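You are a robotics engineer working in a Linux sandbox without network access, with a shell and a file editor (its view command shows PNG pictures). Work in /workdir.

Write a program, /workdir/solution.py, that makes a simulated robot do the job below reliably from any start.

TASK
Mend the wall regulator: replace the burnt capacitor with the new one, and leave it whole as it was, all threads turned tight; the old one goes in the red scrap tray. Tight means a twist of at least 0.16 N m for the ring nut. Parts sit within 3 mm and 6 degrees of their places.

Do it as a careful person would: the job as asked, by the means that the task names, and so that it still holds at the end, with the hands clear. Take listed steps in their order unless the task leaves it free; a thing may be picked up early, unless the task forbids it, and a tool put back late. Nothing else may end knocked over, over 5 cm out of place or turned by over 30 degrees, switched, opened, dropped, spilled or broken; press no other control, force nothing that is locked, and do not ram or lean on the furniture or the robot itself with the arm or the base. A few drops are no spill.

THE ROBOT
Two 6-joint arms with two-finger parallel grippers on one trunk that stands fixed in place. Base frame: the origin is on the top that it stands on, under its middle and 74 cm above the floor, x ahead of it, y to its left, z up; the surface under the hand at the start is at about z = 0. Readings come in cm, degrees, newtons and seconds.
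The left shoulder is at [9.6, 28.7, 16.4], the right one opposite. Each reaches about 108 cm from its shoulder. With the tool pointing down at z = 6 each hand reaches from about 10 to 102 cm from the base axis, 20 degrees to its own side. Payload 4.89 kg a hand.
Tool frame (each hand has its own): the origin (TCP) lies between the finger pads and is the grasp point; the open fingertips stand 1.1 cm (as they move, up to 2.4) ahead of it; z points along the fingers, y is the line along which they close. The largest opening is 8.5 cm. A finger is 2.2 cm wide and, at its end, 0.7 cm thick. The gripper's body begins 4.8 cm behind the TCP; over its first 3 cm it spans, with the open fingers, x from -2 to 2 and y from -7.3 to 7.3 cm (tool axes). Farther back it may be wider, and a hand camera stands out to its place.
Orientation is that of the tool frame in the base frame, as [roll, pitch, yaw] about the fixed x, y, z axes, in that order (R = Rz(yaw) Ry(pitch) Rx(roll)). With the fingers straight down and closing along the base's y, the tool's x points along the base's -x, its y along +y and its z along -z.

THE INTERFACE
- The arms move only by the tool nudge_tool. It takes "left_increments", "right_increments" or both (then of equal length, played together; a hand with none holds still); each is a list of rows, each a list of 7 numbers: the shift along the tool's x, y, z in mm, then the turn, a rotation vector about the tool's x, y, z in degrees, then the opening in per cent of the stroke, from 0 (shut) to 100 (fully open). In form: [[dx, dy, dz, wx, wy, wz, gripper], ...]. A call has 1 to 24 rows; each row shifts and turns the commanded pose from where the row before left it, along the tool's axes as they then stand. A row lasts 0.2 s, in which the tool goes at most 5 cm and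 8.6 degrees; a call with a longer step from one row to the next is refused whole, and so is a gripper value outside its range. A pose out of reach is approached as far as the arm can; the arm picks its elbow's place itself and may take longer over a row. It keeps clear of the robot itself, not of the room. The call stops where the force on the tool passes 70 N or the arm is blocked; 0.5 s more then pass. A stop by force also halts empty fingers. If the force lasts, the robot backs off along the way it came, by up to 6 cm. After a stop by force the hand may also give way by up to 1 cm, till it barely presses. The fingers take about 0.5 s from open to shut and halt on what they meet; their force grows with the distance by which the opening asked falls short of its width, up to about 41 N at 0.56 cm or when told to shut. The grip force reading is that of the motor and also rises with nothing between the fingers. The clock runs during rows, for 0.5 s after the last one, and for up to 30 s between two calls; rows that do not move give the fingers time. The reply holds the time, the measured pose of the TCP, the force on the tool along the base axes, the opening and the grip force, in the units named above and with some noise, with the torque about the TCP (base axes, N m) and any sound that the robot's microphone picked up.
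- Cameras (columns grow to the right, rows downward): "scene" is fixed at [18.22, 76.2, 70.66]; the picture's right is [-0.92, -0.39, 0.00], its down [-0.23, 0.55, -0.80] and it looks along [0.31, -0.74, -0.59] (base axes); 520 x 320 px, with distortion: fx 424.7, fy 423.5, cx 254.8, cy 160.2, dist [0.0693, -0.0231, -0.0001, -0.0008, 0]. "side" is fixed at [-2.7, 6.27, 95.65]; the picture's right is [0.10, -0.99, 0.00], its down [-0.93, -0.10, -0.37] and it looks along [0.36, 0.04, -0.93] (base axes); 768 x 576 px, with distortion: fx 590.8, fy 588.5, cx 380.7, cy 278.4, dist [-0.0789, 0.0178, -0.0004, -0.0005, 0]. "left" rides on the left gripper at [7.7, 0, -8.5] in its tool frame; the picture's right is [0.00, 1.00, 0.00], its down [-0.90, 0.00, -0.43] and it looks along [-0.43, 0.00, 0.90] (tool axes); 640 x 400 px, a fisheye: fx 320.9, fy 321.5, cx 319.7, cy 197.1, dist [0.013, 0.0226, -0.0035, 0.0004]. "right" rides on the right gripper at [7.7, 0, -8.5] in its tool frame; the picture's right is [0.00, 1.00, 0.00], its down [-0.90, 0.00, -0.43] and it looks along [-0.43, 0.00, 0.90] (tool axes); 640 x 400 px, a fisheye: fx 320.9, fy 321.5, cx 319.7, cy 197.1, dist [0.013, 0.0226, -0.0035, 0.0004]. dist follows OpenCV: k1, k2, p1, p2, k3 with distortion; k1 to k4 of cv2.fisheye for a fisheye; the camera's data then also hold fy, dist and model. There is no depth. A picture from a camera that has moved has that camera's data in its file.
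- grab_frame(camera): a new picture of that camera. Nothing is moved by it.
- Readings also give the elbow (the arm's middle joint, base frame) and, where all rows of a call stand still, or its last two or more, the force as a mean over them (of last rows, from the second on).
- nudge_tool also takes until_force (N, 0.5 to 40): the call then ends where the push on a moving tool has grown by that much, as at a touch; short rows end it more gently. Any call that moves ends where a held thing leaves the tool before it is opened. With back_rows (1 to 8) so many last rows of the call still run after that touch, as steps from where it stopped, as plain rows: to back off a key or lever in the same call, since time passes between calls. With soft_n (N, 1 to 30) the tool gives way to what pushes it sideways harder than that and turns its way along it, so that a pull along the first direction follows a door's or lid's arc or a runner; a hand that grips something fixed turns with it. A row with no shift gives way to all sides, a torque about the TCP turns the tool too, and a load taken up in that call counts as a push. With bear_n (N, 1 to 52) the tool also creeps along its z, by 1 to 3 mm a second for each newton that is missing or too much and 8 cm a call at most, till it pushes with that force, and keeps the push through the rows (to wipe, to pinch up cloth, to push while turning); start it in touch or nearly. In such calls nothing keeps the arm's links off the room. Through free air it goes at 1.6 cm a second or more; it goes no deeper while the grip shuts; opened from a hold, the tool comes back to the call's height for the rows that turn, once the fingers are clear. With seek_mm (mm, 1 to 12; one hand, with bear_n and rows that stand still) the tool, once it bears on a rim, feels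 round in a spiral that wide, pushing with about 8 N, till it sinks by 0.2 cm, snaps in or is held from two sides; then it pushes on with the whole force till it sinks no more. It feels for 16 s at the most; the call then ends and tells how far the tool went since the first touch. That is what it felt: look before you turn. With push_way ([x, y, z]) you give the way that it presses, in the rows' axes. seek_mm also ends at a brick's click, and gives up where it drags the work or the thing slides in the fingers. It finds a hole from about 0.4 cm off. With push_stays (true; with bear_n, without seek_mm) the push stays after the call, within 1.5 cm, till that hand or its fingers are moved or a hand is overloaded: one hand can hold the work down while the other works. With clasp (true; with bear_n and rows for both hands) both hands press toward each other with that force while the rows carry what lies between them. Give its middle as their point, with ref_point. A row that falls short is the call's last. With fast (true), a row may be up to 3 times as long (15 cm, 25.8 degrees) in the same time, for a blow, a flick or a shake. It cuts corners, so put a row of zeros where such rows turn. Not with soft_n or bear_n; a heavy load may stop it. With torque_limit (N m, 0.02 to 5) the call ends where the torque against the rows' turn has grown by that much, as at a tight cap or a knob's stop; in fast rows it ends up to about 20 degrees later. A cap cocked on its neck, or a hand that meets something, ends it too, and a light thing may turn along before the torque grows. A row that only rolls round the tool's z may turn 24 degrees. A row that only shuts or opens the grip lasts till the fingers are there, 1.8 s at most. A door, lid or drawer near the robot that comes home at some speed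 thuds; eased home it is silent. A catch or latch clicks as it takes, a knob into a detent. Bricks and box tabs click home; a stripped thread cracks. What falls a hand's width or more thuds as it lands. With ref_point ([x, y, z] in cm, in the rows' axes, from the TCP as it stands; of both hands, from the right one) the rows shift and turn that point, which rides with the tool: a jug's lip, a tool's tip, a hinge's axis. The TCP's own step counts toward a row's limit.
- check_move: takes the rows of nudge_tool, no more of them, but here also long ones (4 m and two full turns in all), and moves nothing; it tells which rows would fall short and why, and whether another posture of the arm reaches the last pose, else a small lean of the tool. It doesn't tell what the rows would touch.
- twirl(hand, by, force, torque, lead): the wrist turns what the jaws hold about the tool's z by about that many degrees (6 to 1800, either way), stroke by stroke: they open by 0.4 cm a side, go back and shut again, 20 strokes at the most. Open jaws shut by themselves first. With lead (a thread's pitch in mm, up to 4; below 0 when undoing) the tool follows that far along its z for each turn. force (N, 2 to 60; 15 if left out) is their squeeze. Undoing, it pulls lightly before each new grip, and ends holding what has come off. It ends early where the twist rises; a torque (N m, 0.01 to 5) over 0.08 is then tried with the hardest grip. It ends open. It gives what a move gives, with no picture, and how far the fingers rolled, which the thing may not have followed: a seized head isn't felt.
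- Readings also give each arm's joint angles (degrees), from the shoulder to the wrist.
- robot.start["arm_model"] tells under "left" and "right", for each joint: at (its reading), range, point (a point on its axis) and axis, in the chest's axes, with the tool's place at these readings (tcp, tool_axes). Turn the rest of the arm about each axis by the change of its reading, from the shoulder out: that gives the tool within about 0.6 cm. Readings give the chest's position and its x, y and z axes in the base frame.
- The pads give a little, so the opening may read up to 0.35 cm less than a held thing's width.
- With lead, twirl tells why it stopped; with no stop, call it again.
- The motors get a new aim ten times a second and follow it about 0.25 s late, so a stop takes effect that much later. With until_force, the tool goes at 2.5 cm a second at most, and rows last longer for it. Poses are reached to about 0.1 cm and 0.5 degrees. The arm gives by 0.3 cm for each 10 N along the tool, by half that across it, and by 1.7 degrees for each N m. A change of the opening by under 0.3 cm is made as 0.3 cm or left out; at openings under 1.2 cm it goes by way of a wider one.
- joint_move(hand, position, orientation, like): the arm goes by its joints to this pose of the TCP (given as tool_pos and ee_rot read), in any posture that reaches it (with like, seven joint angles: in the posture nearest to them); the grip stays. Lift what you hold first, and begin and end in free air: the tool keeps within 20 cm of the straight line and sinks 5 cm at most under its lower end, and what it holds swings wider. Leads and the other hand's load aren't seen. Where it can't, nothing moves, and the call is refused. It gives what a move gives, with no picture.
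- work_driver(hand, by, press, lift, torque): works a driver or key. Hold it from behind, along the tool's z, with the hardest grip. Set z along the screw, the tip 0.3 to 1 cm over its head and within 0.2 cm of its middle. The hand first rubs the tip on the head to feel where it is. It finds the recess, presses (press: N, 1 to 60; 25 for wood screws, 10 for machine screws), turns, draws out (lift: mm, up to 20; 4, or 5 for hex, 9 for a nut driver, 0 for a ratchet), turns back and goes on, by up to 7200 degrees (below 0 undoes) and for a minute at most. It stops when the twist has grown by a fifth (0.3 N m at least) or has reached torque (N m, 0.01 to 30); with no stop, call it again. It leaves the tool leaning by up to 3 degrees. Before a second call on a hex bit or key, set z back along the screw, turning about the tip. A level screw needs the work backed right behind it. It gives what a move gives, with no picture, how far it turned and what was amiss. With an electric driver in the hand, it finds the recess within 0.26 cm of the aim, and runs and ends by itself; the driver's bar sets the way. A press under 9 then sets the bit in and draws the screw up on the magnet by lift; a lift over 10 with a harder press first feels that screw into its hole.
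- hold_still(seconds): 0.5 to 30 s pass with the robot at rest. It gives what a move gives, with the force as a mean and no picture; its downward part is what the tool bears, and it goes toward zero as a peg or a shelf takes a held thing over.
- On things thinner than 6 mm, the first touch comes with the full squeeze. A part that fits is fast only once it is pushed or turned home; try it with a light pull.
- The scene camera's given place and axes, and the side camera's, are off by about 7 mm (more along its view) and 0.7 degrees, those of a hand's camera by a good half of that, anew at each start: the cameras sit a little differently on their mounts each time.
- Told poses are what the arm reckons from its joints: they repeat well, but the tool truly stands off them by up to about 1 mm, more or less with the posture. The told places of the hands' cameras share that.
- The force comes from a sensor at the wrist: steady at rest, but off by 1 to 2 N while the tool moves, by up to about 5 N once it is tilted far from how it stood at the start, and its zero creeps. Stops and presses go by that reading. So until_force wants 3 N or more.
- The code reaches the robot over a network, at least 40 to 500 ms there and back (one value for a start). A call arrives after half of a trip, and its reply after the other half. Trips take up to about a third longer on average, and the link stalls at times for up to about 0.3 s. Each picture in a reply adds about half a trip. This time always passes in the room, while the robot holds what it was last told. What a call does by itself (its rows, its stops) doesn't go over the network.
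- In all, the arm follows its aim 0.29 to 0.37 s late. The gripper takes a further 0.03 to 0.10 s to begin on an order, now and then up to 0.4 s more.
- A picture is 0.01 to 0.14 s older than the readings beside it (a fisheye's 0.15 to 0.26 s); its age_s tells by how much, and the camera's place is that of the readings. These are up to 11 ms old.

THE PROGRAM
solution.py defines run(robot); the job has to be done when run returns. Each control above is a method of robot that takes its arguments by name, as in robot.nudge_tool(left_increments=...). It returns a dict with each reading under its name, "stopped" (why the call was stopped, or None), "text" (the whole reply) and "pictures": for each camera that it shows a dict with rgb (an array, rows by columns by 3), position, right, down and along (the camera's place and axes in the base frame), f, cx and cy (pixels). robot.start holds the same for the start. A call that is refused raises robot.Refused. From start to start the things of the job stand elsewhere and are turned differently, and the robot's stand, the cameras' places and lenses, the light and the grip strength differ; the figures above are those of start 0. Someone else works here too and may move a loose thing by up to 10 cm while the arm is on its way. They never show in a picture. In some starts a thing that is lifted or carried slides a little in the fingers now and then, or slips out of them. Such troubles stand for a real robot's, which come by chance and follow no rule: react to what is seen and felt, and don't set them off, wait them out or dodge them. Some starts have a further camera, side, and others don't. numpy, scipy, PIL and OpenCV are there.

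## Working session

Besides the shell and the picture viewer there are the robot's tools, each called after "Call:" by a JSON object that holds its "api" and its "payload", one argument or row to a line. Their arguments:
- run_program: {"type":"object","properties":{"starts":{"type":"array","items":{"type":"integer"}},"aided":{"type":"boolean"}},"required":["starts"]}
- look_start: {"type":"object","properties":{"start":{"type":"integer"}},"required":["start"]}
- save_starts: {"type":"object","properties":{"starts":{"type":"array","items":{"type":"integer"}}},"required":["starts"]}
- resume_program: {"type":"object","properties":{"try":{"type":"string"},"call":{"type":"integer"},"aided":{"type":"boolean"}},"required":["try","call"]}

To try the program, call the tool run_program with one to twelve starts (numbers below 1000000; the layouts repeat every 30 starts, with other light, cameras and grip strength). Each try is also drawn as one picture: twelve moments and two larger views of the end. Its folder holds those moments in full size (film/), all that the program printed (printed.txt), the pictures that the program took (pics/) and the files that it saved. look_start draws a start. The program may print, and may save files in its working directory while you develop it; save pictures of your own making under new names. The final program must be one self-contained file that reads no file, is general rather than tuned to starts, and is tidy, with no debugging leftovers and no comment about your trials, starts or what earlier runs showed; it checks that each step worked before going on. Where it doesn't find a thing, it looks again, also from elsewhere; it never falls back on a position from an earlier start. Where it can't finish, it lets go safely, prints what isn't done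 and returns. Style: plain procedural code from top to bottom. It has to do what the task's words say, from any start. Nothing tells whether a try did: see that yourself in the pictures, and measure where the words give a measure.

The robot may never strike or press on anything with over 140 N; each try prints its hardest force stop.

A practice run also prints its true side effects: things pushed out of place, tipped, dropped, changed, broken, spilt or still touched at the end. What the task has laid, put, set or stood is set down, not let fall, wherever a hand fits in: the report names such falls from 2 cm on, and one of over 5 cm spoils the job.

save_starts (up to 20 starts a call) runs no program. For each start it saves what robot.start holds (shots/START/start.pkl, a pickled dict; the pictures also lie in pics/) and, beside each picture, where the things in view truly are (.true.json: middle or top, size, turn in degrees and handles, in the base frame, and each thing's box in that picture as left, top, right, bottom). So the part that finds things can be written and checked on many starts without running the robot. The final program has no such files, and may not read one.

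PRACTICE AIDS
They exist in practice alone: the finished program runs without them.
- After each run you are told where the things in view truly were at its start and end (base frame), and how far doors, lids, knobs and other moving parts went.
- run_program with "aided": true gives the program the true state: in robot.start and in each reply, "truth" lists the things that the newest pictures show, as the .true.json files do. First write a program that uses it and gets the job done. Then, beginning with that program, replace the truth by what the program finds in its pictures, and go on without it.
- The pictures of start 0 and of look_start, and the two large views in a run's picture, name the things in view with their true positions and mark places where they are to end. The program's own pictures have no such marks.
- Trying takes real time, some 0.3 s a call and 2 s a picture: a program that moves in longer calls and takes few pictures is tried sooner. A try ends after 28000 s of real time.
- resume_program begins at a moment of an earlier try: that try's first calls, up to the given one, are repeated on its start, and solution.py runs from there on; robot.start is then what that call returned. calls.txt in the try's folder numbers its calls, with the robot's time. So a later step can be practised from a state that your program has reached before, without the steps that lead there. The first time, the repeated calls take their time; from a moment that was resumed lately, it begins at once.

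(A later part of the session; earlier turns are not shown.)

```bash
cd /workdir && cat src/a_head.py src/b_vision.py
```

```text
"""Mend the wall regulator: exchange its burnt capacitor and leave it whole.

Lengths are in cm and angles in degrees, in the robot's base frame.
A thing's place is (x, y, z of its underside, yaw); the regulator's yaw points from its middle
to its shaft. A hand's pose is (x, y, z, yaw, tilt): the hand's camera lies towards the yaw,
the fingers close across it, and the tilt leans the hand's body over to the camera's side.
"""
from itertools import chain, islice, product

import cv2
import numpy as np
from scipy import ndimage, optimize
from scipy.spatial.transform import Rotation

UP = np.array([0.0, 0.0, 1.0])
SIDE = {"left": 1, "right": -1}
OTHER = {"left": "right", "right": "left"}
REST = {hand: np.array([46.0, 28.6 * side, 46, 180, 0]) for hand, side in SIDE.items()}
OVERVIEW = {"left": np.array([31.0, 20, 35, 180, -25]), "right": np.array([31.0, -10, 35, 180, -25])}
HOVER = 10.5      # at this height of the TCP the fingers clear everything that lies on the bench
CARRY_GAP = 1.8   # the room kept under a carried thing, enough for it to slide down in the fingers
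STROKE = 8.53     # the jaws' full opening
FINGER_DEPTH = 4.8     # from the TCP to the palm

SIZE = {"regulator": (11.1, 5.9, 3.5), "cover": (11.1, 5.9, 3.1), "tray": (11.0, 9.0, 2.5),
        "knob": (3.0, 3.0, 1.6), "nut": (2.6, 2.6, 0.9),
        "new capacitor": (1.6, 3.0, 2.2), "burnt capacitor": (1.6, 3.0, 2.2)}
# The sizes of parts that lie on a side; a quarter turn about the second axis stands them on a face again.
TOPPLED = {"knob": [(1.6, 3.0, 3.0)],
           "new capacitor": [(2.2, 3.0, 1.6), (2.2, 1.6, 3.0)],
           "burnt capacitor": [(2.2, 3.0, 1.6), (2.2, 1.6, 3.0)]}
NUT_ON_RIM = (0.9, 2.6, 2.6)
ASKEW = (11.1, 6.3, 6.0)      # the room that the cover takes up when it hangs aslant on the shaft
SMALL_PARTS = ("knob", "nut", "new capacitor", "burnt capacitor")
# Where a part sits in the regulator: how far along it from its middle, and how high.
SEAT = {"knob": (2.2, 4.6), "nut": (2.2, 3.5), "cover": (0.0, 0.4),
        "new capacitor": (-2.2, 0.8), "burnt capacitor": (-2.2, 0.8)}
# How far above a thing's underside the fingertips end when they hold it.
TIP_HEIGHT = {"regulator": 1.5, "cover": 1.0, "knob": 0.3, "nut": 0.25,
              "new capacitor": 0.85, "burnt capacitor": 0.85}
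COLOUR = {"regulator": "pale", "cover": "pale", "tray": "red", "knob": "dark", "nut": "pale",
          "new capacitor": "yellow", "burnt capacitor": "yellow"}
LIT_FROM_ABOVE = ("pale", "yellow")     # of things in these colours only the top face is traced
# Spots, from the middle of the print on the new capacitor, that are blank while the opposite ones are inked.
PRINT_BLANKS = np.array([[0.0, -0.6], [-0.15, -0.6], [-0.15, -0.45], [-0.2, 0.3], [-0.15, 1.05], [0.25, 1.0]])
MOUNT_STIFFNESS = np.array([3, 3, 3, 6, 6, 6])      # pixels of misfit per cm and per degree of a camera's correction
NUT_BORE = 1.1
SHAFT_TOP = 5.6
TRAY_WALL = 0.5
THREAD_LENGTH = 0.9
THREAD_PITCH = 0.15
SWING = 84        # the hand rolls this far to either side in one stroke on the nut
TIGHT = 0.27      # N m on the ring nut
ROLL_TILTS = range(-55, 36, 15)     # the hand leans through these to turn a part over

CELL = 0.5        # the bench map's cell
CORNER = np.array([-4.0, -50.0])
GRID = CORNER + CELL * np.stack(np.mgrid[0:140, 0:210], axis=-1)
FINE_GRID = CORNER + CELL / 2 * np.stack(np.mgrid[0:280, 0:420], axis=-1)

job = {}          # the robot, its last reading, the bench map, the hands' roles, the regulator's own place
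places = {}       # where each loose thing lies
fitted = set()    # the parts that are in the regulator now
fallen = set()    # the things that got away and have not been put right yet
lying = {}        # the present size of each part that is not upright
aims = {}         # the TCP and the tool axes that each hand was last told
jaws = {}         # the opening that each hand was last told
held = {}         # the thing that each hand carries
mounts = {}       # corrections to the hand cameras' told places


class Mishap(Exception):
    """A step did not work; it can be tried again."""


# ---------------------------------------------------------------- geometry

def wrap(angle, period=360):
    return (angle + period / 2) % period - period / 2


def turned(points, yaw):
    """Points turned about the vertical."""
    cos, sin = np.cos(np.radians(yaw)), np.sin(np.radians(yaw))
    points = np.array(points, float)
    points[..., :2] = points[..., :2] @ np.array([[cos, sin], [-sin, cos]])
    return points


def along(place, distance, height):
    """The place that lies so far along a thing from its middle, at this height."""
    return np.array([*(place[:2] + turned([distance, 0], place[3])), height, place[3]])


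def seat_of(part):
    return along(places["regulator"], *SEAT[part])


def at_height(pose, height):
    return np.array([pose[0], pose[1], height, *pose[3:]])


def size_of(name):
    return lying.get(name, SIZE[name])


def is_near(place, other):
    return np.linalg.norm(place[:2] - other[:2]) < 2 and abs(wrap(place[3] - other[3])) < 10


def gap_to(name, points):
    """How far points of the bench are from a thing's footprint."""
    local = turned(np.asarray(points)[..., :2] - places[name][:2], -places[name][3])
    return np.linalg.norm(np.maximum(np.abs(local) - np.array(size_of(name)[:2]) / 2, 0), axis=-1)


def top_of(name):
    if name == "regulator":
        return SEAT["knob"][1] + SIZE["knob"][2] if "knob" in fitted else SHAFT_TOP
    return places[name][2] + size_of(name)[2]


def cells(points):
    """Index into the bench map for these points."""
    index = np.rint((np.asarray(points)[..., :2] - CORNER) / CELL).astype(int)
    index = np.clip(index, 0, np.array(GRID.shape[:2]) - 1)
    return index[..., 0], index[..., 1]


def room_without(name):
    """Map of the distance to the nearest thing on the bench other than this one."""
    room = ndimage.distance_transform_edt(job["bare"]) * CELL
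    for other in places:
        if other != name:
            room = np.minimum(room, gap_to(other, GRID))
    return room


def tool_axes(pose):
    cos, sin = np.cos(np.radians(pose[3:5])), np.sin(np.radians(pose[3:5]))
    return np.array([[cos[0] * cos[1], sin[0], -cos[0] * sin[1]],
                     [sin[0] * cos[1], -cos[0], -sin[0] * sin[1]],
                     [-sin[1], 0, -cos[1]]])


def tip_reach(width):
    """How far the fingertips stand ahead of the TCP at this opening."""
    return np.interp(width, [2.6, 3.0, 5.9, STROKE], [2.4, 2.37, 1.93, 1.1])


def grasp_width(name, turn):
    return size_of(name)[1 if turn % 180 == 0 else 0]


def grasp_pose(name, place, turn, tilt):
    """The pose that holds a thing at this place, the hand turned against it and tilted so."""
    pose = np.array([0.0, 0.0, 0.0, place[3] + turn, tilt])
    lean = np.radians(abs(tilt))
    tips = max(lying[name][2] / 4, lying[name][2] - FINGER_DEPTH) if name in lying else TIP_HEIGHT[name]
    if name == "regulator" and "nut" not in fitted:
        tips = 0.2
    pads = max(tips + 0.6, 0.2 + 0.6 * np.cos(lean) + 1.1 * np.sin(lean))
    pose[:3] = place[:3] + pads * UP - (tip_reach(grasp_width(name, turn)) - 0.6) * tool_axes(pose)[:, 2]
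    return pose


def steadying_pose(place, part):
    """The pose that pinches the regulator from its far end while the other hand works on a part."""
    return np.array([*along(place, 1.2 if part == "knob" else -3.6, 2.7)[:3], place[3] + 180, 38])


# ---------------------------------------------------------------- the arms' shape and their ways

# Balls that cover a hand, in its tool axes: fingers, knuckles, camera, palm and the last link.
HAND_BALLS = np.array([[0, 3.5, 0, 1.8], [0, -3.5, 0, 1.8], [0, 4.5, -6, 2.8], [0, -4.5, -6, 2.8],
                       [7.7, 0, -8.5, 2.5], [0, 0, -8.5, 3.8], [0, 0, -13, 4.0], [0, 0, -18.5, 4.0],
                       [0, 0, -24.2, 4.5]])
CAMERA_BALL = 4
HOUSING_BALLS = np.array([[x, y, -2, 1.9] for x in (-4.2, 4.2) for y in (-1.6, 1.6)])     # its corners, when carried
MAST_BALLS = np.array([[0, 0, 1, 6.5], [0, 0, 6, 6.5]] + [[0, 0, z, 2.8] for z in range(12, 70, 3)])


def arm_heading(hand, pose):
    """The direction of the arm's plane, and the distance from its foot to its wrist."""
    reach = (pose[:3] - 24.2 * tool_axes(pose)[:, 2])[:2] - [6, 42 * SIDE[hand]]
    span = np.hypot(*reach)
    return np.degrees(np.arctan2(reach[1], reach[0]) + SIDE[hand] * np.arcsin(min(1, 13.4 / span))), span


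def arm_shape(hand, pose):
    """Balls (x, y, z, radius) over the arm from its fingers to its foot, and how far its joints can still go."""
    axes = tool_axes(pose)
    heading, span = arm_heading(hand, pose)
    ahead, across = turned([[1, 0, 0], [0, 1, 0]], heading)
    inward = -SIDE[hand] * across
    balls = np.column_stack([pose[:3] + HAND_BALLS[:, :3] @ axes.T, HAND_BALLS[:, 3]])
    back = np.cross(across, axes[:, 2])
    back /= np.linalg.norm(back)
    wrist = balls[-1, :3] + 10 * back
    forearm = wrist - 12.7 * inward
    hip = np.array([6, 42 * SIDE[hand], 16.4])
    out, rise = (forearm - hip) @ ahead, forearm[2] - hip[2]
    length = np.hypot(out, rise)
    slope = np.arctan2(rise, out) + np.arccos(np.clip((42.5 ** 2 + length ** 2 - 39.2 ** 2) / (85 * length), -1, 1))
    upper = 42.5 * (np.cos(slope) * ahead + np.sin(slope) * UP)
    links = [[*wrist, 4.5]]
    links += [[*(forearm + share * (hip + upper - forearm)), 4.5] for share in (0, 0.2, 0.4, 0.6, 0.8, 1)]
    links += [[*(hip + 13.8 * inward + share * upper), radius]
              for share, radius in ((1, 6.5), (0.8, 6), (0.6, 6), (0.4, 7), (0.2, 8.5), (0, 9.5))]
    links += [[*hip, 9.5], [*(hip - 12 * UP), 9.5]]
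    roll = np.degrees(np.arccos(np.clip(back @ axes[:, 0], -1, 1)))
    return np.vstack([balls, links]), min(span - 18, length - 15.8, 79 - length, (168 - roll) / 3)


def gaps(balls, others):
    return np.linalg.norm(balls[:, None, :3] - others[:, :3], axis=2) - balls[:, 3:] - others[:, 3]


def clearance(hand, pose, partner, hands_meet=False):
    """The least room that the arm and its load have to its limits, the robot, the other arm and tall things."""
    balls, slack = arm_shape(hand, pose)
    between = gaps(balls[:-2], partner)
    if hands_meet:
        between[:8, :8] = np.inf
    front = balls[:13]
    if held.get(hand) in ("regulator", "cover"):
        front = np.vstack([front, turned(HOUSING_BALLS, pose[3]) + [*pose[:3], 0]])
    layer = np.clip(np.rint(front[:, 2]).astype(int), 0, job["tall"].shape[2] - 1)
    tall = job["tall"][(*cells(front), layer)] - front[:, 3] - 1.2
    return min(slack, between.min(), tall.min(), 62 - front[:, 0].max(),
               gaps(balls[:7], balls[-5:]).min(), gaps(np.vstack([front, balls[13:-3]]), MAST_BALLS).min())


def headroom(pose, name):
    """The least room between the hand's body and the things other than this one."""
    balls = pose[:3] + HAND_BALLS[2:, :3] @ tool_axes(pose).T
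    return min((np.hypot(gap_to(other, balls), np.maximum(balls[:, 2] - top_of(other), 0)) - HAND_BALLS[2:, 3]).min()
               for other in places if other != name)


def room_at(hand, pose, name, partner, hands_meet=False):
    """The least room that an arm has when it holds a thing in this pose, and on its way down to it."""
    stages = pose, at_height(pose, HOVER)
    return min(headroom(pose, name), *(clearance(hand, stage, partner, hands_meet) for stage in stages))


def partner_of(hand):
    """The other arm's balls: where it steadies the regulator, else at rest."""
    other = OTHER[hand]
    return arm_shape(other, pose_of(other) if job["steadying"] == other else REST[other])[0]


def unwound(hand, pose):
    """The pose with its yaw counted from the last joint's stop, so that turning never crosses the stop."""
    heading = arm_heading(hand, pose)[0]
    return np.array([*pose[:3], heading + (pose[3] - heading) % 360, pose[4]])


def subdivide(corners, step, turn=8):
    """Poses along straight legs, at most so far and so many degrees apart."""
    poses = []
    for start, end in zip(corners, corners[1:]):
        count = np.ceil(max(np.linalg.norm(end[:3] - start[:3]) / step, np.linalg.norm(end[3:] - start[3:]) / turn))
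        poses += [start + (end - start) * share for share in np.arange(1, count + 1) / max(count, 1)]
    return poses


def route(hand, start, goal, floor, shunned=None):
    """Corners of the clearest simple way that keeps the TCP above the floor, and its clearance.

    Given a map of ground to be shunned, the way stays low and goes round that where the arm has the choice."""
    partner = arm_shape(OTHER[hand], pose_of(OTHER[hand]))[0]
    start, goal = unwound(hand, start), unwound(hand, goal)
    first, last = at_height(start, max(start[2], floor)), at_height(goal, max(goal[2], floor))
    top = max(first[2], last[2])
    stops = [first[:2], last[:2], (24, 0), (20, 8), (20, -8), (32, 12), (32, -12)]
    if shunned is not None:
        stops += [(first[:2] + last[:2]) / 2 + turned([aside, 0], way)
                  for aside in (5, 10, 15) for way in range(0, 360, 45)]
    ways = [[first, last], [at_height(first, top), at_height(last, top)]]
    for height, (x, y) in product((min(first[2], last[2]), top, max(top, 35)), stops):
        middle = [np.array([x, y, height, *pose[3:]]) for pose in (first, last)]
        ways.append([first, at_height(first, max(first[2], height)), *middle,
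                     at_height(last, max(last[2], height)), last])
    best, lowest_cost = None, np.inf
    for way in ways:
        way, least, cost = [start, *way, goal], np.inf, 0.0
        for pose in subdivide(way, 3, 15):
            room = clearance(hand, pose, partner)
            least, cost = min(least, room), cost + max(0.0, 0.2 - room) ** 2
            if shunned is not None:
                cost += 0.04 * shunned[cells(pose)] + 0.005 * (1 + pose[2] - floor)
            if cost >= lowest_cost:
                break
        else:
            best, lowest_cost = (way, least), cost - 0.02
    return best


# ---------------------------------------------------------------- moving

def reading(hand, name):
    return job["reading"][f"{hand}_{name}"]


def measured(hand):
    axes = Rotation.from_euler("xyz", reading(hand, "ee_rot"), degrees=True).as_matrix()
    return np.array(reading(hand, "tool_pos"), float), axes


def pose_of(hand, aimed=False):
    tcp, axes = aims[hand] if aimed else measured(hand)
    angles = np.degrees([np.arctan2(axes[0, 1], -axes[1, 1]), np.arctan2(-axes[2, 0], -axes[2, 2])])
    return unwound(hand, np.array([*tcp, *angles]))


def row(hand, shift=(0, 0, 0), turn=(0, 0, 0)):
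    return [float(value) for value in (*np.multiply(shift, 10), *turn, min(100, 100 * jaws[hand] / STROKE))]


def rows_through(hand, poses):
    tcp, axes = aims[hand]
    rows = []
    for pose in poses:
        turn = Rotation.from_matrix(axes.T @ tool_axes(pose)).as_rotvec(degrees=True)
        rows.append(row(hand, axes.T @ (pose[:3] - tcp), turn))
< truncated lines 327-588 >
...oints


def trace_edges(view, colour, size, place, scale, reach):
    """Look for a thing's outline within reach of where it should be.

    Returns the outline's points on the thing, the pixels where their edges are, and the edges' normals."""
    rim, further = outline_of(view, colour, size, place)
    pixels = pixels_on(view, place, rim, scale)
    tangents = pixels_on(view, place, further, scale) - pixels
    per_cm = 100 * np.median(np.linalg.norm(tangents, axis=1))
    normals = tangents[:, ::-1] * [-1, 1] / np.linalg.norm(tangents, axis=1, keepdims=True)
    steps = np.linspace(-1, 1, 41) * max(2.5, reach * per_cm)
    probes = pixels[:, None] + steps[:, None] * normals[:, None]
    fall = np.nan_to_num(sample(view[colour][1], probes - normals[:, None])
                         - sample(view[colour][1], probes + normals[:, None]))
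    if size == SIZE["nut"] and place[2] > 1:      # steel may look lighter or darker than the cover under it
        fall = np.abs(fall)
    best = np.argmax(fall * np.exp(-(steps / steps[-1]) ** 2), axis=1)
    steepest = fall[np.arange(len(best)), best]
    peak = np.maximum(fall - 0.7 * steepest[:, None], 0) * (np.abs(steps - steps[best, None]) < 2.5)
    sharp = steepest > 0.06
    offsets = peak[sharp] @ steps / peak[sharp].sum(axis=1)
    return rim[sharp], pixels[sharp] + offsets[:, None] * normals[sharp], normals[sharp]


def edge_errors(view, edges, place, scale=1.0):
    rim, found, normals = edges
    return np.sum((pixels_on(view, place, rim, scale) - found) * normals, axis=1)


def fit_outline(view, colour, size, place):
    """Fit a thing's outline to a view. Returns its place, its scale and the share of the outline that was seen."""
    def placed(values):
        return np.array([values[0], values[1], place[2], values[2]])

    def errors(values):
        drift = 30 * (values[3] - 1), 0.01 * (values[2] - place[3])
        return [*edge_errors(view, edges, placed(values), values[3]), *drift]

    values = np.array([place[0], place[1], place[3], 1.0])
    for reach in (0.35 + size[0] / 20, 0.3, 0.12):
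        edges = trace_edges(view, colour, size, placed(values), values[3], reach)
        if len(edges[0]) < 12:
            return place, 1.0, 0.0
        values = optimize.least_squares(errors, values, loss="cauchy", f_scale=1 + 4 * reach, x_scale=[1, 1, 20, 0.3]).x
    support = np.sum(np.abs(errors(values)[:-2]) < 1.3) / len(rim_of(size)[0])
    return placed(values), values[3], support


def likely_places(view, colour, size, level, allowed):
    """Rough places (x, y, yaw) where a patch of this colour and size stands out from what lies round it."""
    plan = plan_of(view, colour, FINE_GRID, level + size[2])
    if colour not in LIT_FROM_ABOVE:
        plan = np.minimum(plan, plan_of(view, colour, FINE_GRID, level))
    if colour == "yellow":
        plan = ndimage.grey_closing(plan, 5)
    half = int((max(size[:2]) * 0.6 + 1.5) * 2 / CELL)
    offsets = np.stack(np.mgrid[-half:half + 1, -half:half + 1], axis=-1) * CELL / 2
    yaws = [0] if size[0] == size[1] else range(0, 180, 10)
    scores = []
    for yaw in yaws:
        beyond = np.max(np.abs(turned(offsets, -yaw)) - np.array(size[:2]) / 2, axis=-1)
        if size[0] == size[1]:
            beyond = np.linalg.norm(offsets, axis=-1) - size[0] / 2
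        inner, outer = beyond < -0.05, (beyond > 0.2) & (beyond < 1.0)
        scores.append(cv2.filter2D(plan, -1, inner / inner.sum() - outer / outer.sum(), borderType=cv2.BORDER_CONSTANT))
    score = np.max(scores, axis=0) * allowed[cells(FINE_GRID)]
    peaks = np.argwhere((score > 0.25) & (score == ndimage.maximum_filter(score, int(half / 2) + 3)))
    return [(*FINE_GRID[i, j], yaws[np.argmax([layer[i, j] for layer in scores])])
            for i, j in sorted(peaks, key=lambda peak: -score[tuple(peak)])[:10]]


def edged_places(view, colour, size, level, allowed):
    """Rough places (x, y, yaw) where the outline of a thing of this size would run along edges."""
    spots = np.insert(FINE_GRID[allowed[cells(FINE_GRID)]], 2, level, axis=1)
    found = []
    for yaw in range(0, 180, 15) if len(spots) else ():
        rim = outline_of(view, colour, size, np.append(spots.mean(axis=0), yaw))[0]
        inside, outside = (pixels_of(view, spots[:, None] + turned(rim + shift * rim_of(size)[1], yaw))
                           for shift in (-0.18, 0.18))
        fall = np.nan_to_num(sample(view[colour][1], inside) - sample(view[colour][1], outside))
        found += zip(np.clip(fall, 0, 0.3).mean(axis=1), spots[:, 0], spots[:, 1], [yaw] * len(spots))
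    return [guess[1:] for guess in sorted(found)[-8:]]


def looks_of(name):
    """The colour by which a thing is known, and the sizes that it may show."""
    if name == "regulator" and "cover" not in fitted:
        return "board", [(*SIZE[name][:2], SEAT["cover"][1])]
    return COLOUR[name], [SIZE[name]] + (TOPPLED.get(name, []) if name in fallen or name in lying else [])


def floors_for(name):
    """The heights at which a thing may lie, each with a map of where."""
    floors = {0: GRID[..., 0] > 2}
    if name in SMALL_PARTS:
        for other, height in (("tray", 0.4), ("cover", 3.1), ("regulator", 3.5 if "cover" in fitted else 0.8)):
            if other in places:
                floors[height] = gap_to(other, GRID) == 0
                floors[0] &= ~floors[height]
        for other in places:
            if other != name and other in SMALL_PARTS:
                floors = {height: where & (gap_to(other, GRID) > 0.6) for height, where in floors.items()}
    if name == "cover" and name in fallen:
        floors[1.2] = gap_to("regulator", GRID) < 3
    if name in ("knob", "nut") and name in fallen:
        floors[SEAT["knob"][1]] = np.linalg.norm(GRID - seat_of(name)[:2], axis=-1) < 0.8
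    return floors


def pointer_yaw(view, place):
    """The yaw of the knob at this place, opposite to its white line, or None if no line shows."""
    angles = np.arange(360)
    spoke = [[radius, 0, SIZE["knob"][2]] for radius in (0.6, 0.8, 1.0, 1.2)]
    spokes = np.array([turned(spoke, angle) for angle in angles])
    light = sample(view["pale"][1], pixels_on(view, place, spokes), 0.0).mean(axis=1)
    if light.max() < np.median(light) + 0.3:
        return None
    weights = np.maximum(light - (light.max() + np.median(light)) / 2, 0)
    return wrap(place[3] + 180 + np.degrees(np.angle(weights @ np.exp(1j * np.radians(angles)))))


def knob_skew(view):
    """By how much the knob on the regulator is turned from OFF, or None if it or its line does not show."""
    place, _, support = fit_outline(view, "dark", SIZE["knob"], seat_of("knob"))
    yaw = pointer_yaw(view, place) if support > 0.6 else None
    return None if yaw is None else wrap(yaw - places["regulator"][3])


def print_yaw(view, place):
    """The yaw of the new capacitor at this place, told by its print, or None if no print shows."""
    pitch = 0.05
    spots = pitch * np.stack(np.mgrid[-11:12, -25:26, 0:1], axis=-1)[:, :, 0] + SIZE["new capacitor"][2] * UP
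    light = sample(view["yellow"][1], pixels_on(view, place, spots), 1.0)
    ink = np.maximum(1 - light / light[[0, -1]].mean(axis=0), 0)
    if ink[8:15].mean() < 0.05:
        return None
    middle = np.array(ndimage.center_of_mass(ink))
    blank, inked = (sample(ink.T, middle + side * PRINT_BLANKS / pitch, 0.0).sum() for side in (1, -1))
    return wrap(place[3] + 180 * (blank > inked))


def hole_yaw(view, place):
    """The yaw of the cover at this place, told by its hole, or None if its hollow side is up."""
    def light(spots):
        return np.median(sample(view["pale"][1], pixels_on(view, place, spots + SIZE["cover"][2] * UP), 0.0))

    rim, outward = rim_of(SIZE["cover"])
    if light(rim - 0.6 * outward) < 0.9 * light(rim - 0.1 * outward):
        return None
    hole = rim_of((0.4, 0.4))[0] + [SEAT["nut"][0], 0, 0]
    return wrap(place[3] + 180 * (light(-hole) < light(hole)))


def nearest_yaw(name, place):
    """Of the yaws that a thing's outline allows, the one that is nearest to how it lay before."""
    before = places.get(name, place)[3]
    return wrap(before + wrap(place[3] - before, 180) * (SIZE[name][0] != SIZE[name][1]))


def facing(view, name, place):
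    """Which way a thing points, as its marks show or else as before; None if it is face down."""
    by_marks = {"knob": pointer_yaw, "new capacitor": print_yaw, "cover": hole_yaw}
    if name in by_marks:
        return by_marks[name](view, place)
    yaw = nearest_yaw(name, place)
    if name == "regulator" and "knob" in fitted:
        spots = rim_of((1, 1))[0] + [SEAT["knob"][0], 0, SEAT["knob"][1] + 0.8]
        ends = [share_of(view, "dark", np.array([*place[:3], yaw + turn]), spots) for turn in (0, 180)]
        yaw += 180 * (ends[1] > ends[0] + 0.3)
    return wrap(yaw)


def capacitor_doubt(view, name, place, size):
    """How much speaks against taking a yellow outline for this capacitor; 1 rules it out."""
    doubt = 0.12 * (size != SIZE[name])      # top and side of an upright one pass for the top of a toppled one
    sooty = share_of(view, "yellow", place, rim_of((0.7, 0.7))[0] + [0, 0, size[2]]) < 0.4
    if sooty == (name == "burnt capacitor"):
        return doubt
    may_be_overturned = not sooty and (name in fallen or name in lying) and print_yaw(view, place) is None
    return doubt + 0.3 if may_be_overturned else 1


def streak_near(view, place):
    """The place of a nut on its rim, from the middle and the direction of its pale streak."""
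    points = place[:2] + turned(0.1 * np.stack(np.mgrid[-9:10, -17:18], axis=-1).reshape(-1, 2), place[3])
    pale = plan_of(view, "pale", points, place[2] + 2.4) ** 2 + 1e-6
    across = np.linalg.eigh(np.cov(points.T, aweights=pale))[1][:, 0]
    return np.array([*np.average(points, axis=0, weights=pale), place[2], np.degrees(np.arctan2(*across[::-1]))])


def nuts_on_rim(view):
    """Merit, place and size of each lone pale streak on the bench or in the tray: of a nut on its rim no more shows."""
    rim, outward = rim_of(NUT_ON_RIM)
    for level, grounds in ((0, ["bench"]), (0.4, ["red", "yellow"])):
        for x, y, yaw in likely_places(view, "pale", (0.9, 2.4, 2.2), level, floors_for("nut")[level]):
            place = np.array([x, y, level, yaw])
            streak = share_of(view, "pale", place, 0.6 * rim + 2.2 * UP)
            alone = sum(share_of(view, ground, place, rim + 0.9 * outward + 2.2 * UP) for ground in grounds)
            if min(streak, alone) > 0.7:
                yield streak * alone - 0.2, streak_near(view, place), NUT_ON_RIM


def sightings(view, name):
    """Merit, place and size of everything in a view that looks like this thing."""
    colour, sizes = looks_of(name)
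    floors = floors_for(name).items()
    cases = list(product([colour], sizes, floors))
    if name == "nut" and (name in fallen or name in lying):
        yield from nuts_on_rim(view)
        cases += [("grey", NUT_ON_RIM, (level, allowed)) for level, allowed in floors if 3 < level < 4]
    for colour, size, (level, allowed) in cases:
        rim, outward = rim_of(size)
        if size == SIZE["nut"]:
            guesses = likely_places(view, "dark", (NUT_BORE, NUT_BORE, 0), level + size[2], allowed)
        else:
            guesses = (edged_places if colour == "grey" else likely_places)(view, colour, size, level, allowed)
        known = [places[name]] if name in places else []
        known += [seat_of(name)] if name in fallen and name in SEAT else []
        guesses += [place[[0, 1, 3]] for place in known if allowed[cells(place)]]
        for x, y, yaw in guesses:
            place, scale, support = fit_outline(view, colour, size, np.array([x, y, level, yaw]))
            if support < 0.6 or abs(scale - 1.01) > 0.1 or not allowed[cells(place)]:
                continue
            hemmed_in = share_of(view, "bench", place, rim + 1.2 * outward) < 0.3
            spills_over = share_of(view, colour, place, rim + 0.6 * outward + size[2] * UP) > 0.25
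            if level == 0 and (hemmed_in or (spills_over and support < 0.75)):
                continue
            doubt = capacitor_doubt(view, name, place, size) if colour == "yellow" else 0
            if doubt < 1:
                moved = np.linalg.norm(place[:2] - places.get(name, place)[:2])
                yield support - 2 * abs(scale - 1.01) - moved / 100 - doubt, place, size


def notice(view, name):
    """Look for a thing in a view and note its place and how it lies. Returns whether it was seen."""
    _, place, size = max(sightings(view, name), key=lambda sighting: sighting[0], default=(0, None, None))
    if place is None:
        return False
    yaw = facing(view, name, place) if size[:2] == SIZE[name][:2] else None
    if name == "cover" and place[2] > 0:
        places[name], lying[name] = at_height(place, 0), ASKEW
    elif yaw is None and (name in fallen or name in lying):
        places[name], lying[name] = place, size
    else:
        places[name] = np.array([*place[:3], nearest_yaw(name, place) if yaw is None else yaw])
        lying.pop(name, None)
    return True


def fit_mount(views):
    """Find the correction of a camera's mount with which its views of the regulator agree."""
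    def errors(values):
        mounts[hand] = values[:6]
        place = np.array([values[6], values[7], 0, values[8]])
        misfits = [edge_errors(view, edges, place) for view, edges in traced]
        return np.concatenate([*misfits, MOUNT_STIFFNESS * values[:6]])

    hand, traced = views[0]["hand"], []
    colour, (size,) = looks_of("regulator")
    for view in views:
        place, scale, support = fit_outline(view, colour, size, places["regulator"])
        if support > 0.7:
            traced.append((view, trace_edges(view, colour, size, place, scale, 0.12)))
    if len(traced) < 3:
        raise Mishap("the regulator was not seen from enough sides")
    fit = optimize.least_squares(errors, [0] * 6 + list(places["regulator"][[0, 1, 3]]), loss="soft_l1")
    mounts[hand] = fit.x[:6]
    if np.median(np.abs(fit.fun)) > 1:
        del mounts[hand]
        raise Mishap("the views of the regulator do not agree")
    places["regulator"] = np.array([fit.x[6], fit.x[7], 0, fit.x[8]])


def map_bench(views):
    """Note where the bench is bare, and keep room over what else stands on it as if that rose steeply."""
    bare = np.max([plan_of(view, "bench", GRID, 0) for view in views], axis=0) > 0.5
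    for name in places:
        bare |= gap_to(name, GRID) < 1.5
    blocked = ndimage.grey_opening(ndimage.grey_closing(~bare, 5), 5)
    depth = np.zeros(blocked.shape)
    for i in np.flatnonzero(GRID[:, 0, 0] > 24):
        depth[i] = (depth[i - 1] + CELL) * blocked[i]
    height = np.minimum(2.8 * ndimage.maximum_filter1d(depth, 11, axis=1), 27) * ndimage.grey_dilation(blocked, 3)
    job["bare"] = ~blocked
    job["tall"] = ndimage.distance_transform_edt(height[..., None] <= np.arange(40), sampling=(CELL, CELL, 1))
```

```bash
cd /workdir && sed -n 320,493p src/a_head.py; sed -n 1,100p src/b_vision.py
```

```text
def rows_through(hand, poses):
    tcp, axes = aims[hand]
    rows = []
    for pose in poses:
        turn = Rotation.from_matrix(axes.T @ tool_axes(pose)).as_rotvec(degrees=True)
        rows.append(row(hand, axes.T @ (pose[:3] - tcp), turn))
        tcp, axes = pose[:3], tool_axes(pose)
    return rows


def within_reach(hand, corners):
    """Whether the robot itself finds every leg of this way possible."""
    rows = rows_through(hand, subdivide(corners, 100, 90))
    return len(rows) <= 24 and "fall short" not in job["robot"].check_move(**{hand + "_increments": rows})["text"]


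def follow_aim(hand, rows, cut_short):
    """Keep track of the commanded pose, which the arm follows only to within its joints' friction."""
    tcp, axes = aims[hand]
    for step in np.array(rows):
        tcp, axes = tcp + axes @ step[:3] / 10, axes @ Rotation.from_rotvec(step[3:6], degrees=True).as_matrix()
    real_tcp, real_axes = measured(hand)
    lag, twist = real_tcp - tcp, Rotation.from_matrix(axes.T @ real_axes).as_rotvec(degrees=True)
    if cut_short or np.linalg.norm(lag) > 0.3 or np.linalg.norm(twist) > 2:
        share = 1
    else:
        share = 0.3 if np.linalg.norm(tcp - aims[hand][0]) > 2 else 0
    aims[hand] = tcp + share * lag, axes @ Rotation.from_rotvec(share * twist, degrees=True).as_matrix()


def nudge(hand, rows, **options):
    """Play rows. Returns the reply; a lost load or an unforeseen stop is a mishap."""
    reply = job["reading"]
    for batch in (rows[first:first + 24] for first in range(0, len(rows), 24)):
        reply = job["reading"] = job["robot"].nudge_tool(**{hand + "_increments": batch}, **options)
        follow_aim(hand, batch, reply["stopped"] or "bear_n" in options)
        job["snapped"] |= "heard: snap" in reply["text"]
        if hand in held and ("left the tool" in reply["text"] or reading(hand, "gripper_width") < 0.4):
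            name = held.pop(hand)
            places[name] = np.array([*pose_of(hand)[:2], 0, pose_of(hand)[3] - job["grasp"][0]])
            fallen.add(name)
            raise Mishap(f"the {name} slipped out of the {hand} hand")
        if "out of reach" in reply["text"] or (reply["stopped"] and not options):
            raise Mishap(f"the {hand} hand fell short: {reply['stopped'] or 'out of reach'}")
        if reply["stopped"]:
            break
    return reply


def glide(hand, corners, step=4.5, settle=0, **options):
    poses = subdivide([pose_of(hand, aimed=True)] + [unwound(hand, corner) for corner in corners], step)
    return nudge(hand, rows_through(hand, poses) + [row(hand)] * settle, **options)


def feel_down(hand, goal, gentle=0.0):
    """Go to the goal, its last stretch more slowly; stop and return True at a touch."""
    above = at_height(goal, min(goal[2] + gentle, max(pose_of(hand)[2], goal[2])))
    poses = subdivide([pose_of(hand), unwound(hand, above)], 1.0, 4)
    poses += subdivide([unwound(hand, above), unwound(hand, goal)], 0.2)
    return bool(nudge(hand, rows_through(hand, poses), until_force=5)["stopped"])


def set_jaws(hand, width):
    jaws[hand] = min(width, STROKE)
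    nudge(hand, [row(hand)])
    return reading(hand, "gripper_width")


def pinch(hand, width, what):
    if abs(set_jaws(hand, 0) - width) > 0.25 + width / 25:
        raise Mishap(f"the fingers did not close on the {what}")


def rest(hand):
    if np.linalg.norm(pose_of(hand)[:3] - REST[hand][:3]) > 1:
        glide(hand, route(hand, pose_of(hand), REST[hand], HOVER)[0][1:])


def make_way_for(hand):
    if job["steadying"] != OTHER[hand]:
        rest(OTHER[hand])


def travel(hand, goal, settle=0):
    """Move the empty hand over everything to a pose in free air."""
    make_way_for(hand)
    way, room = route(hand, pose_of(hand), goal, HOVER)
    if room < -2:
        raise Mishap(f"there is no clear way for the {hand} hand")
    glide(hand, way[1:], settle=settle)


def close_on(hand, pose, width, what, spare=1.6):
    """Bring the open fingers down round something of this width and shut them on it."""
    jaws[hand] = min(width + spare, STROKE)
    travel(hand, at_height(pose, max(HOVER, pose[2] + 2)))
    if feel_down(hand, pose) and pose_of(hand)[2] > pose[2] + 0.3:
        raise Mishap(f"the fingers met something above the {what}")
    pinch(hand, width, what)


def let_go(hand, spare=1.6):
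    """Open the fingers a little and draw them straight up."""
    held.pop(hand, None)
    if job["steadying"] == hand:
        rest(OTHER[hand])
        job["steadying"] = None
    if jaws[hand] == 0:
        set_jaws(hand, reading(hand, "gripper_width") + spare)
    if pose_of(hand)[2] < HOVER - 0.5:
        glide(hand, [at_height(pose_of(hand), HOVER)], step=2)


def lift_off(hand, name, grasp):
    """Note that a thing is in the hand now."""
    held[hand], job["grasp"] = name, grasp
    job["source"] = places.pop(name, None)
    fitted.discard(name)


def put_back(hand):
    """Let go of a thing that has not left its place."""
    name = held[hand]
    if job["source"] is None or (name in SEAT and np.linalg.norm((job["source"] - seat_of(name))[:2]) < 0.4):
        fitted.add(name)
    else:
        places[name] = job["source"]
    let_go(hand, spare=1.0)


def carrying_way(hand, goal, shunned):
    """Poses that bring the held thing to just above the goal, no higher than the things on the way ask for."""
    name, start = held[hand], pose_of(hand)
    low = grasp_pose(name, np.zeros(4), *job["grasp"])[2] + min(CARRY_GAP, size_of(name)[2])
    way = route(hand, at_height(start, low), at_height(goal, low), low, shunned)[0]
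    poses = np.array([way[0]] + subdivide(way, 1.5))
    radius = max(np.hypot(*size_of(name)[:2]) / 2, grasp_width(name, job["grasp"][0]) / 2 + 1.5)
    floor = np.full(len(poses), low)
    for other in places:
        over = gap_to(other, poses) < radius + 2.5 + abs(goal[4]) / 15
        floor[over] = np.maximum(floor[over], low + places[other][2] + size_of(other)[2])
    if name != "regulator":
        over = np.linalg.norm(poses[:, :2] - seat_of("knob")[:2], axis=1) < radius + 1.2
        floor[ndimage.binary_dilation(over)] = low + top_of("regulator")
    poses[:, 2] = np.maximum(poses[:, 2], floor)
    poses[0, 2], poses[-1, 2] = max(poses[0, 2], start[2] + 0.8), max(poses[-1, 2], goal[2] + 0.8)
    return poses


def carry(hand, goal):
    """Lift the held thing and carry it to just above the goal, over the bare bench as far as that can be done."""
    name, start = held[hand], pose_of(hand)
    poses = carrying_way(hand, goal, room_without(name) < 4)
    if not within_reach(hand, [start, *poses[::4], poses[-1]]):
        poses = carrying_way(hand, goal, None)
    glide(hand, [at_height(start, poses[0, 2])], step=1.5, until_force=12)
    if pose_of(hand)[2] < poses[0, 2] - 0.5:
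        glide(hand, [start])
        put_back(hand)
        raise Mishap(f"the {name} does not come free")
    glide(hand, poses[1:], step=2)


def set_down(hand, place):
    """Carry the held thing to a place, lower it till it stands, and let go."""
    name = held[hand]
    goal = grasp_pose(name, place, *job["grasp"])
    carry(hand, goal)
    if not feel_down(hand, at_height(goal, goal[2] - 0.5), gentle=2.0):
        feel_down(hand, at_height(goal, goal[2] - 1.5), gentle=1.0)
    places[name] = np.array(place, float)
    let_go(hand)


# ---------------------------------------------------------------- seeing

def ramp(values, low, high):
    return np.clip((values - low) / (high - low), 0, 1)


def read_colours(rgb):
    """For each kind of colour: how much of it a pixel has, and a picture that is high inside its edges."""
    rgb = cv2.GaussianBlur(rgb.astype(np.float32), (0, 0), 0.8) + 4
    pixels = rgb[::4, ::4].reshape(-1, 3)
    pixels = pixels[pixels[:, 2] >= np.percentile(pixels[:, 2], 30)]
    blueness = pixels[:, 2] / pixels[:, 0]
    shades = rgb / np.median(pixels[blueness >= np.percentile(blueness, 40)], axis=0)
    red, green, blue = cv2.split(shades)
    bench = ramp(shades.max(2) / shades.min(2), 1.42, 1.25) * ramp(blue, 0.4, 0.55)
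    yellow = ramp(np.minimum(red, green) / blue, 1.45, 1.75) * ramp(red, 0.6, 0.9)
    scarlet = ramp(red / green, 1.9, 2.5)
    pale = ramp(red / blue, 1.15, 1.35) * ramp(red, 0.85, 1.15) * (1 - yellow) * (1 - scarlet)
    return {"bench": (bench, bench),
            "pale": (pale, red),
            "dark": (ramp(blue, 0.72, 0.55) * ramp(red, 1.15, 0.95) * (1 - scarlet), -blue),
            "grey": (1 - pale, -red),
            "board": ((1 - bench) * (1 - pale) * (1 - scarlet), -blue),
            "yellow": (yellow * ramp(red + green, 1.2, 2.6), (red + green) / 2),
            "red": (scarlet, red - green)}


def take_view(hand):
    picture = job["robot"].grab_frame(camera=hand)["pictures"][hand]
    return {"hand": hand, "picture": picture, **read_colours(picture["rgb"])}


def camera_of(view):
    """The place and the axes of the camera that took a view, with the correction of its mount."""
    picture, mount = view["picture"], mounts.get(view["hand"], np.zeros(6))
    axes = np.column_stack([picture["right"], picture["down"], picture["along"]])
    return picture["position"] + axes @ mount[:3], axes @ Rotation.from_rotvec(mount[3:], degrees=True).as_matrix()


def pixels_of(view, points):
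    picture = view["picture"]
    position, axes = camera_of(view)
    local = (points - position) @ axes
    radius = np.hypot(local[..., :1], local[..., 1:2]) + 1e-9
    angle = np.arctan2(radius, local[..., 2:])
    bent = angle * np.polyval([*picture["dist"][::-1], 1], np.minimum(angle, 1.3) ** 2)
    return local[..., :2] * bent / radius * [picture["f"], picture["fy"]] + [picture["cx"], picture["cy"]]


def pixels_on(view, place, points, scale=1.0):
    """Where points show that are given in the axes of a thing at this place."""
    return pixels_of(view, place[:3] + turned(np.multiply(points, [scale, scale, 1]), place[3]))


def sample(image, pixels, outside=np.nan):
    return ndimage.map_coordinates(image, [pixels[..., 1], pixels[..., 0]], order=1, cval=outside)


def plan_of(view, colour, points, height):
    """How much of a colour shows over these points of the bench, at a height."""
    points = np.concatenate([points, np.full((*points.shape[:-1], 1), height)], axis=-1)
    return sample(view[colour][0], pixels_of(view, points), 0.0)


def share_of(view, colour, place, points):
    return sample(view[colour][0], pixels_on(view, place, points), 0.0).mean()


def rim_of(size):
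    """Points round a footprint, and the outward direction at each. A square size stands for a disc."""
    if size[0] == size[1]:
        outward = np.array([turned([1, 0, 0], angle) for angle in range(0, 360, 8)])
        return outward * size[0] / 2, outward
    points, outward = [], []
    for yaw in range(0, 360, 90):
        depth, length = size[:2] if yaw % 180 == 0 else size[1::-1]
        shares = np.linspace(-0.42, 0.42, int(6 + 2 * length))
        points += [turned([depth / 2, share * length, 0], yaw) for share in shares]
        outward += [turned([1, 0, 0], yaw)] * len(shares)
    return np.array(points), np.array(outward)


def outline_of(view, colour, size, place):
    """Points of a thing's outline as the camera sees it, in the thing's axes, and points 0.01 cm further along it."""
    rim, outward = rim_of(size)
    eye = turned(camera_of(view)[0] - place[:3], -place[3])
    foot_shows = (np.sum(outward * (eye - rim), axis=1) > 0) & (colour not in LIT_FROM_ABOVE)
    points = np.array([rim, rim + 0.01 * turned(outward, 90)])
    points[..., 2] = np.where(foot_shows, 0, size[2])
    if size[1] == size[2]:      # a disc that stands on its edge
        radius, lean = size[2] / 2, np.arctan2(eye[1], eye[2] - size[2] / 2)
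        points[..., 2] = np.where(foot_shows, -1, 1) * np.sqrt(np.maximum(radius ** 2 - points[..., 1] ** 2, 0))
        points[..., 1:] = turned(points[..., 1:], -np.degrees(lean)) + [0, radius]
    return points


def trace_edges(view, colour, size, place, scale, reach):
    """Look for a thing's outline within reach of where it should be.
```

```bash
cd /workdir && cat src/c_plan.py
```

```text
# ---------------------------------------------------------------- looking for things

def viewpoints(hand, place, yaw, heights):
    """Poses from which the hand's camera shows a place, the handiest first."""
    partner = partner_of(hand)
    for height in heights:
        for turn in (0, 30, -30, 60, -60, 90, -90, 130, -130, 180):
            for back, aside in ((2.5, 0), (6, 0), (3, 5), (3, -5), (-2, 0)):
                pose = np.array([*(place[:2] - turned([back, aside], yaw + turn)), height, yaw + turn, 0])
                if clearance(hand, pose, partner) > 0.3:
                    yield pose


def view_from(hand, poses):
    """A picture from the first of these poses that the hand can get to, or None."""
    make_way_for(hand)
    jaws[hand] = STROKE
    for _, pose in zip(range(12), poses):
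        way, room = route(hand, pose_of(hand), pose, HOVER)
        if room > -0.5 and within_reach(hand, way):
            glide(hand, way[1:], settle=2)
            return take_view(hand)
    return None


def look(hand, name, yaw):
    """Find a thing from close by. Where it is not seen, look from other sides and from high above."""
    misses, seen = 0, True
    for _ in range(8):
        if not seen and misses % 3 == 2:
            seen = any(notice(view, name) for view in overview())
        aim, height = places[name].copy(), HOVER if seen else 20
        side = yaw + (0, 100, -100)[misses % 3]
        view = view_from(hand, viewpoints(hand, aim, side, (height, height + 6, height + 13)))
        seen = view is not None and notice(view, name)
        if seen and height == HOVER and np.linalg.norm(places[name][:2] - aim[:2]) < 3:
            return view
        misses += not seen
        if misses > 2:
            fallen.add(name)
    raise Mishap(f"the {name} is not to be seen")


def overview():
    """Pictures of the whole bench, one from each hand that is free."""
    views = [view_from(hand, [OVERVIEW[hand]]) for hand in SIDE if job["steadying"] != hand]
    return [view for view in views if view]


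def survey():
    """Raise the hands, find the regulator, the new capacitor and the tray, and map the bench."""
    for hand in sorted(SIDE, key=lambda hand: abs(pose_of(hand)[1])):
        glide(hand, [at_height(pose_of(hand), REST[hand][2]), REST[hand]])
    views = overview()
    wanted = ("regulator", "tray", "new capacitor")
    for x, y in ((24, 5), (36, 5), (26, -16), (30, 22), (None, None)):
        for name in wanted:
            for view in views:
                if name not in places:
                    notice(view, name)
        missing = [name for name in wanted if name not in places]
        if not missing:
            return map_bench(views)
        if x is not None:
            view = view_from("left" if y > 0 else "right", [np.array([x, y, 31.0, 180, -25])])
            views += [view] if view else []
    raise Mishap("not found on the bench: " + ", ".join(missing))


def calibrate(hand):
    """Correct the told place of a hand's camera from pictures of the regulator from several sides."""
    views = [look(hand, "regulator", places["regulator"][3])]
    for turn, height in ((-100, HOVER), (-45, 17), (45, 14), (100, HOVER)):
        place = places["regulator"]
        views.append(view_from(hand, viewpoints(hand, place, place[3] + turn, (height, height + 5))))
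    fit_mount([view for view in views if view])


# ---------------------------------------------------------------- choosing places and grasps

def needs_room(name):
    """Discs (how far along the thing, radius) that a thing and the fingers round it take up."""
    return ((-3, 5.2), (0, 6), (3, 5.2)) if name in ("regulator", "cover") else ((0, 5.5),)


def spare_room(name, place):
    room = room_without(name)
    return min(room[cells(along(place, shift, 0))] - radius for shift, radius in needs_room(name))


def free_places(name, yaws, near):
    """Places on the bare bench with room for a thing, the nearest first."""
    room = room_without(name)
    points = GRID[::3, ::3].reshape(-1, 2)
    found = []
    for yaw in yaws:
        roomy = [room[cells(points + turned([shift, 0], yaw))] > radius for shift, radius in needs_room(name)]
        found += [[x, y, 0, yaw] for x, y in points[np.all(roomy, axis=0) & (points[:, 0] > 10)]]
    found = np.array(found).reshape(-1, 4)
    cost = np.linalg.norm(found[:, :2] - near[:2], axis=1) + np.abs(wrap(found[:, 3] - near[3])) / 20
    return found[np.argsort(cost)]


def spare_opening(name, pose, width):
    """How much wider than a thing the fingers can open and still come down clear of all else; 0 if too little."""
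    if name in fitted:
        return 2.0 if name == "cover" else 1.2
    axes = tool_axes(pose)
    middle = pose[:3] + axes[:, 2] * tip_reach(width)
    for spare in (2.0, 1.4, 0.8):
        swept = product(np.linspace(-1.1, 1.1, 4), np.linspace(0.2, spare / 2 + 0.8, 3), (1, -1))
        tips = middle + np.array([[x, side * (width / 2 + y), 0] for x, y, side in swept]) @ axes.T
        rooms = [gap_to(other, tips).min() for other in places
                 if other != name and gap_to(other, middle) > 0 and top_of(other) > middle[2]]
        if name != "regulator":
            rooms.append(np.linalg.norm((tips - seat_of("knob")[:3])[:, :2], axis=1).min() - 0.8)
        if gap_to("tray", middle) == 0:
            local = turned(tips[:, :2] - places["tray"][:2], -places["tray"][3])
            rooms.append((np.array(SIZE["tray"][:2]) / 2 - TRAY_WALL - np.abs(local)).min())
        if min(rooms) > spare / 8:
            return spare
    return 0


def plan_grasp(name, source, targets, hands, tilts=(0,), turns=None):
    """A hand, a grasp (turn, tilt) and the first of the targets to which these can bring a thing."""
    if turns is None:
        length, width, _ = size_of(name)
        turns = range(0, 360, 30 if length == width else 180 if length > STROKE else 90)
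    options = []
    for hand in hands:
        partner = partner_of(hand)
        for turn in turns:
            for tilt in tilts:
                pick = grasp_pose(name, source, turn, tilt)
                room = room_at(hand, pick, name, partner, True)
                spare = spare_opening(name, pick, grasp_width(name, turn))
                if room < -1.5 or not spare:
                    continue
                best = -np.inf
                for rank, target in enumerate(targets[:150]):
                    put = grasp_pose(name, target, turn, tilt)
                    both = min(room, room_at(hand, put, name, partner))
                    if both > best + 0.3 and both > -1.5:
                        best = both
                        swing = sum(abs(unwound(hand, a)[3] - unwound(hand, b)[3])
                                    for a, b in ((pose_of(hand), pick), (pick, put)))
                        cost = -3 * min(both, 1.5) + abs(tilt) / 10 + swing / 120 + rank / 50 + hands.index(hand)
                        options.append((cost - 3 * spare, hand, (turn, tilt), target, pick, put))
                    if both >= min(room, 1.5):
                        break
    for _, hand, grasp, target, pick, put in sorted(options, key=lambda option: option[0])[:12]:
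        make_way_for(hand)
        there = route(hand, pose_of(hand), pick, HOVER)[0]
        onward = route(hand, pick, put, max(pick[2], put[2]) + 1)[0]
        if within_reach(hand, there + onward[1:]):
            return hand, grasp, target
    return None


def site_room(place):
    """The least clearance of both arms over the two-handed work on a regulator at this place."""
    holder = "left" if wrap(place[3]) < 0 else "right"
    worker = OTHER[holder]
    nut = along(place, *SEAT["nut"])
    work = [("knob", grasp_pose("knob", along(place, *SEAT["knob"]), 0, 20))]
    work += [("nut", grasp_pose("nut", nut, turn, 0)) for turn in (0, -84, 84)]
    least = np.inf
    for part, pose in work:
        hold = steadying_pose(place, part)
        least = min(least, headroom(hold, "regulator") + 1)
        if part == "nut" and abs(wrap(pose[3] - place[3]) - unwound(worker, pose)[3]
                                 + unwound(worker, work[1][1])[3]) > 1:
            return -np.inf
        for height in (0, 9):
            least = min(least, clearance(holder, at_height(hold, hold[2] + height), arm_shape(worker, pose)[0], True),
                        clearance(worker, at_height(pose, pose[2] + height), arm_shape(holder, hold)[0], True))
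            if least < 0:
                return least
    return least


def is_work_site(place, spare):
    return spare_room("regulator", place) > spare - 2 and site_room(place) > spare


def work_sites():
    """Places where both hands can work on the regulator, the nearest first."""
    good, tight = [], []
    for place in free_places("regulator", [*range(-135, -44, 15), *range(45, 136, 15)], places["regulator"]):
        if 16 < place[0] < 46 and abs(place[1]) < 26 and len(good) < 25:
            spare = site_room(place)
            if spare > 0.8:
                (good if spare > 2 else tight).append(place)
    return good + tight
```

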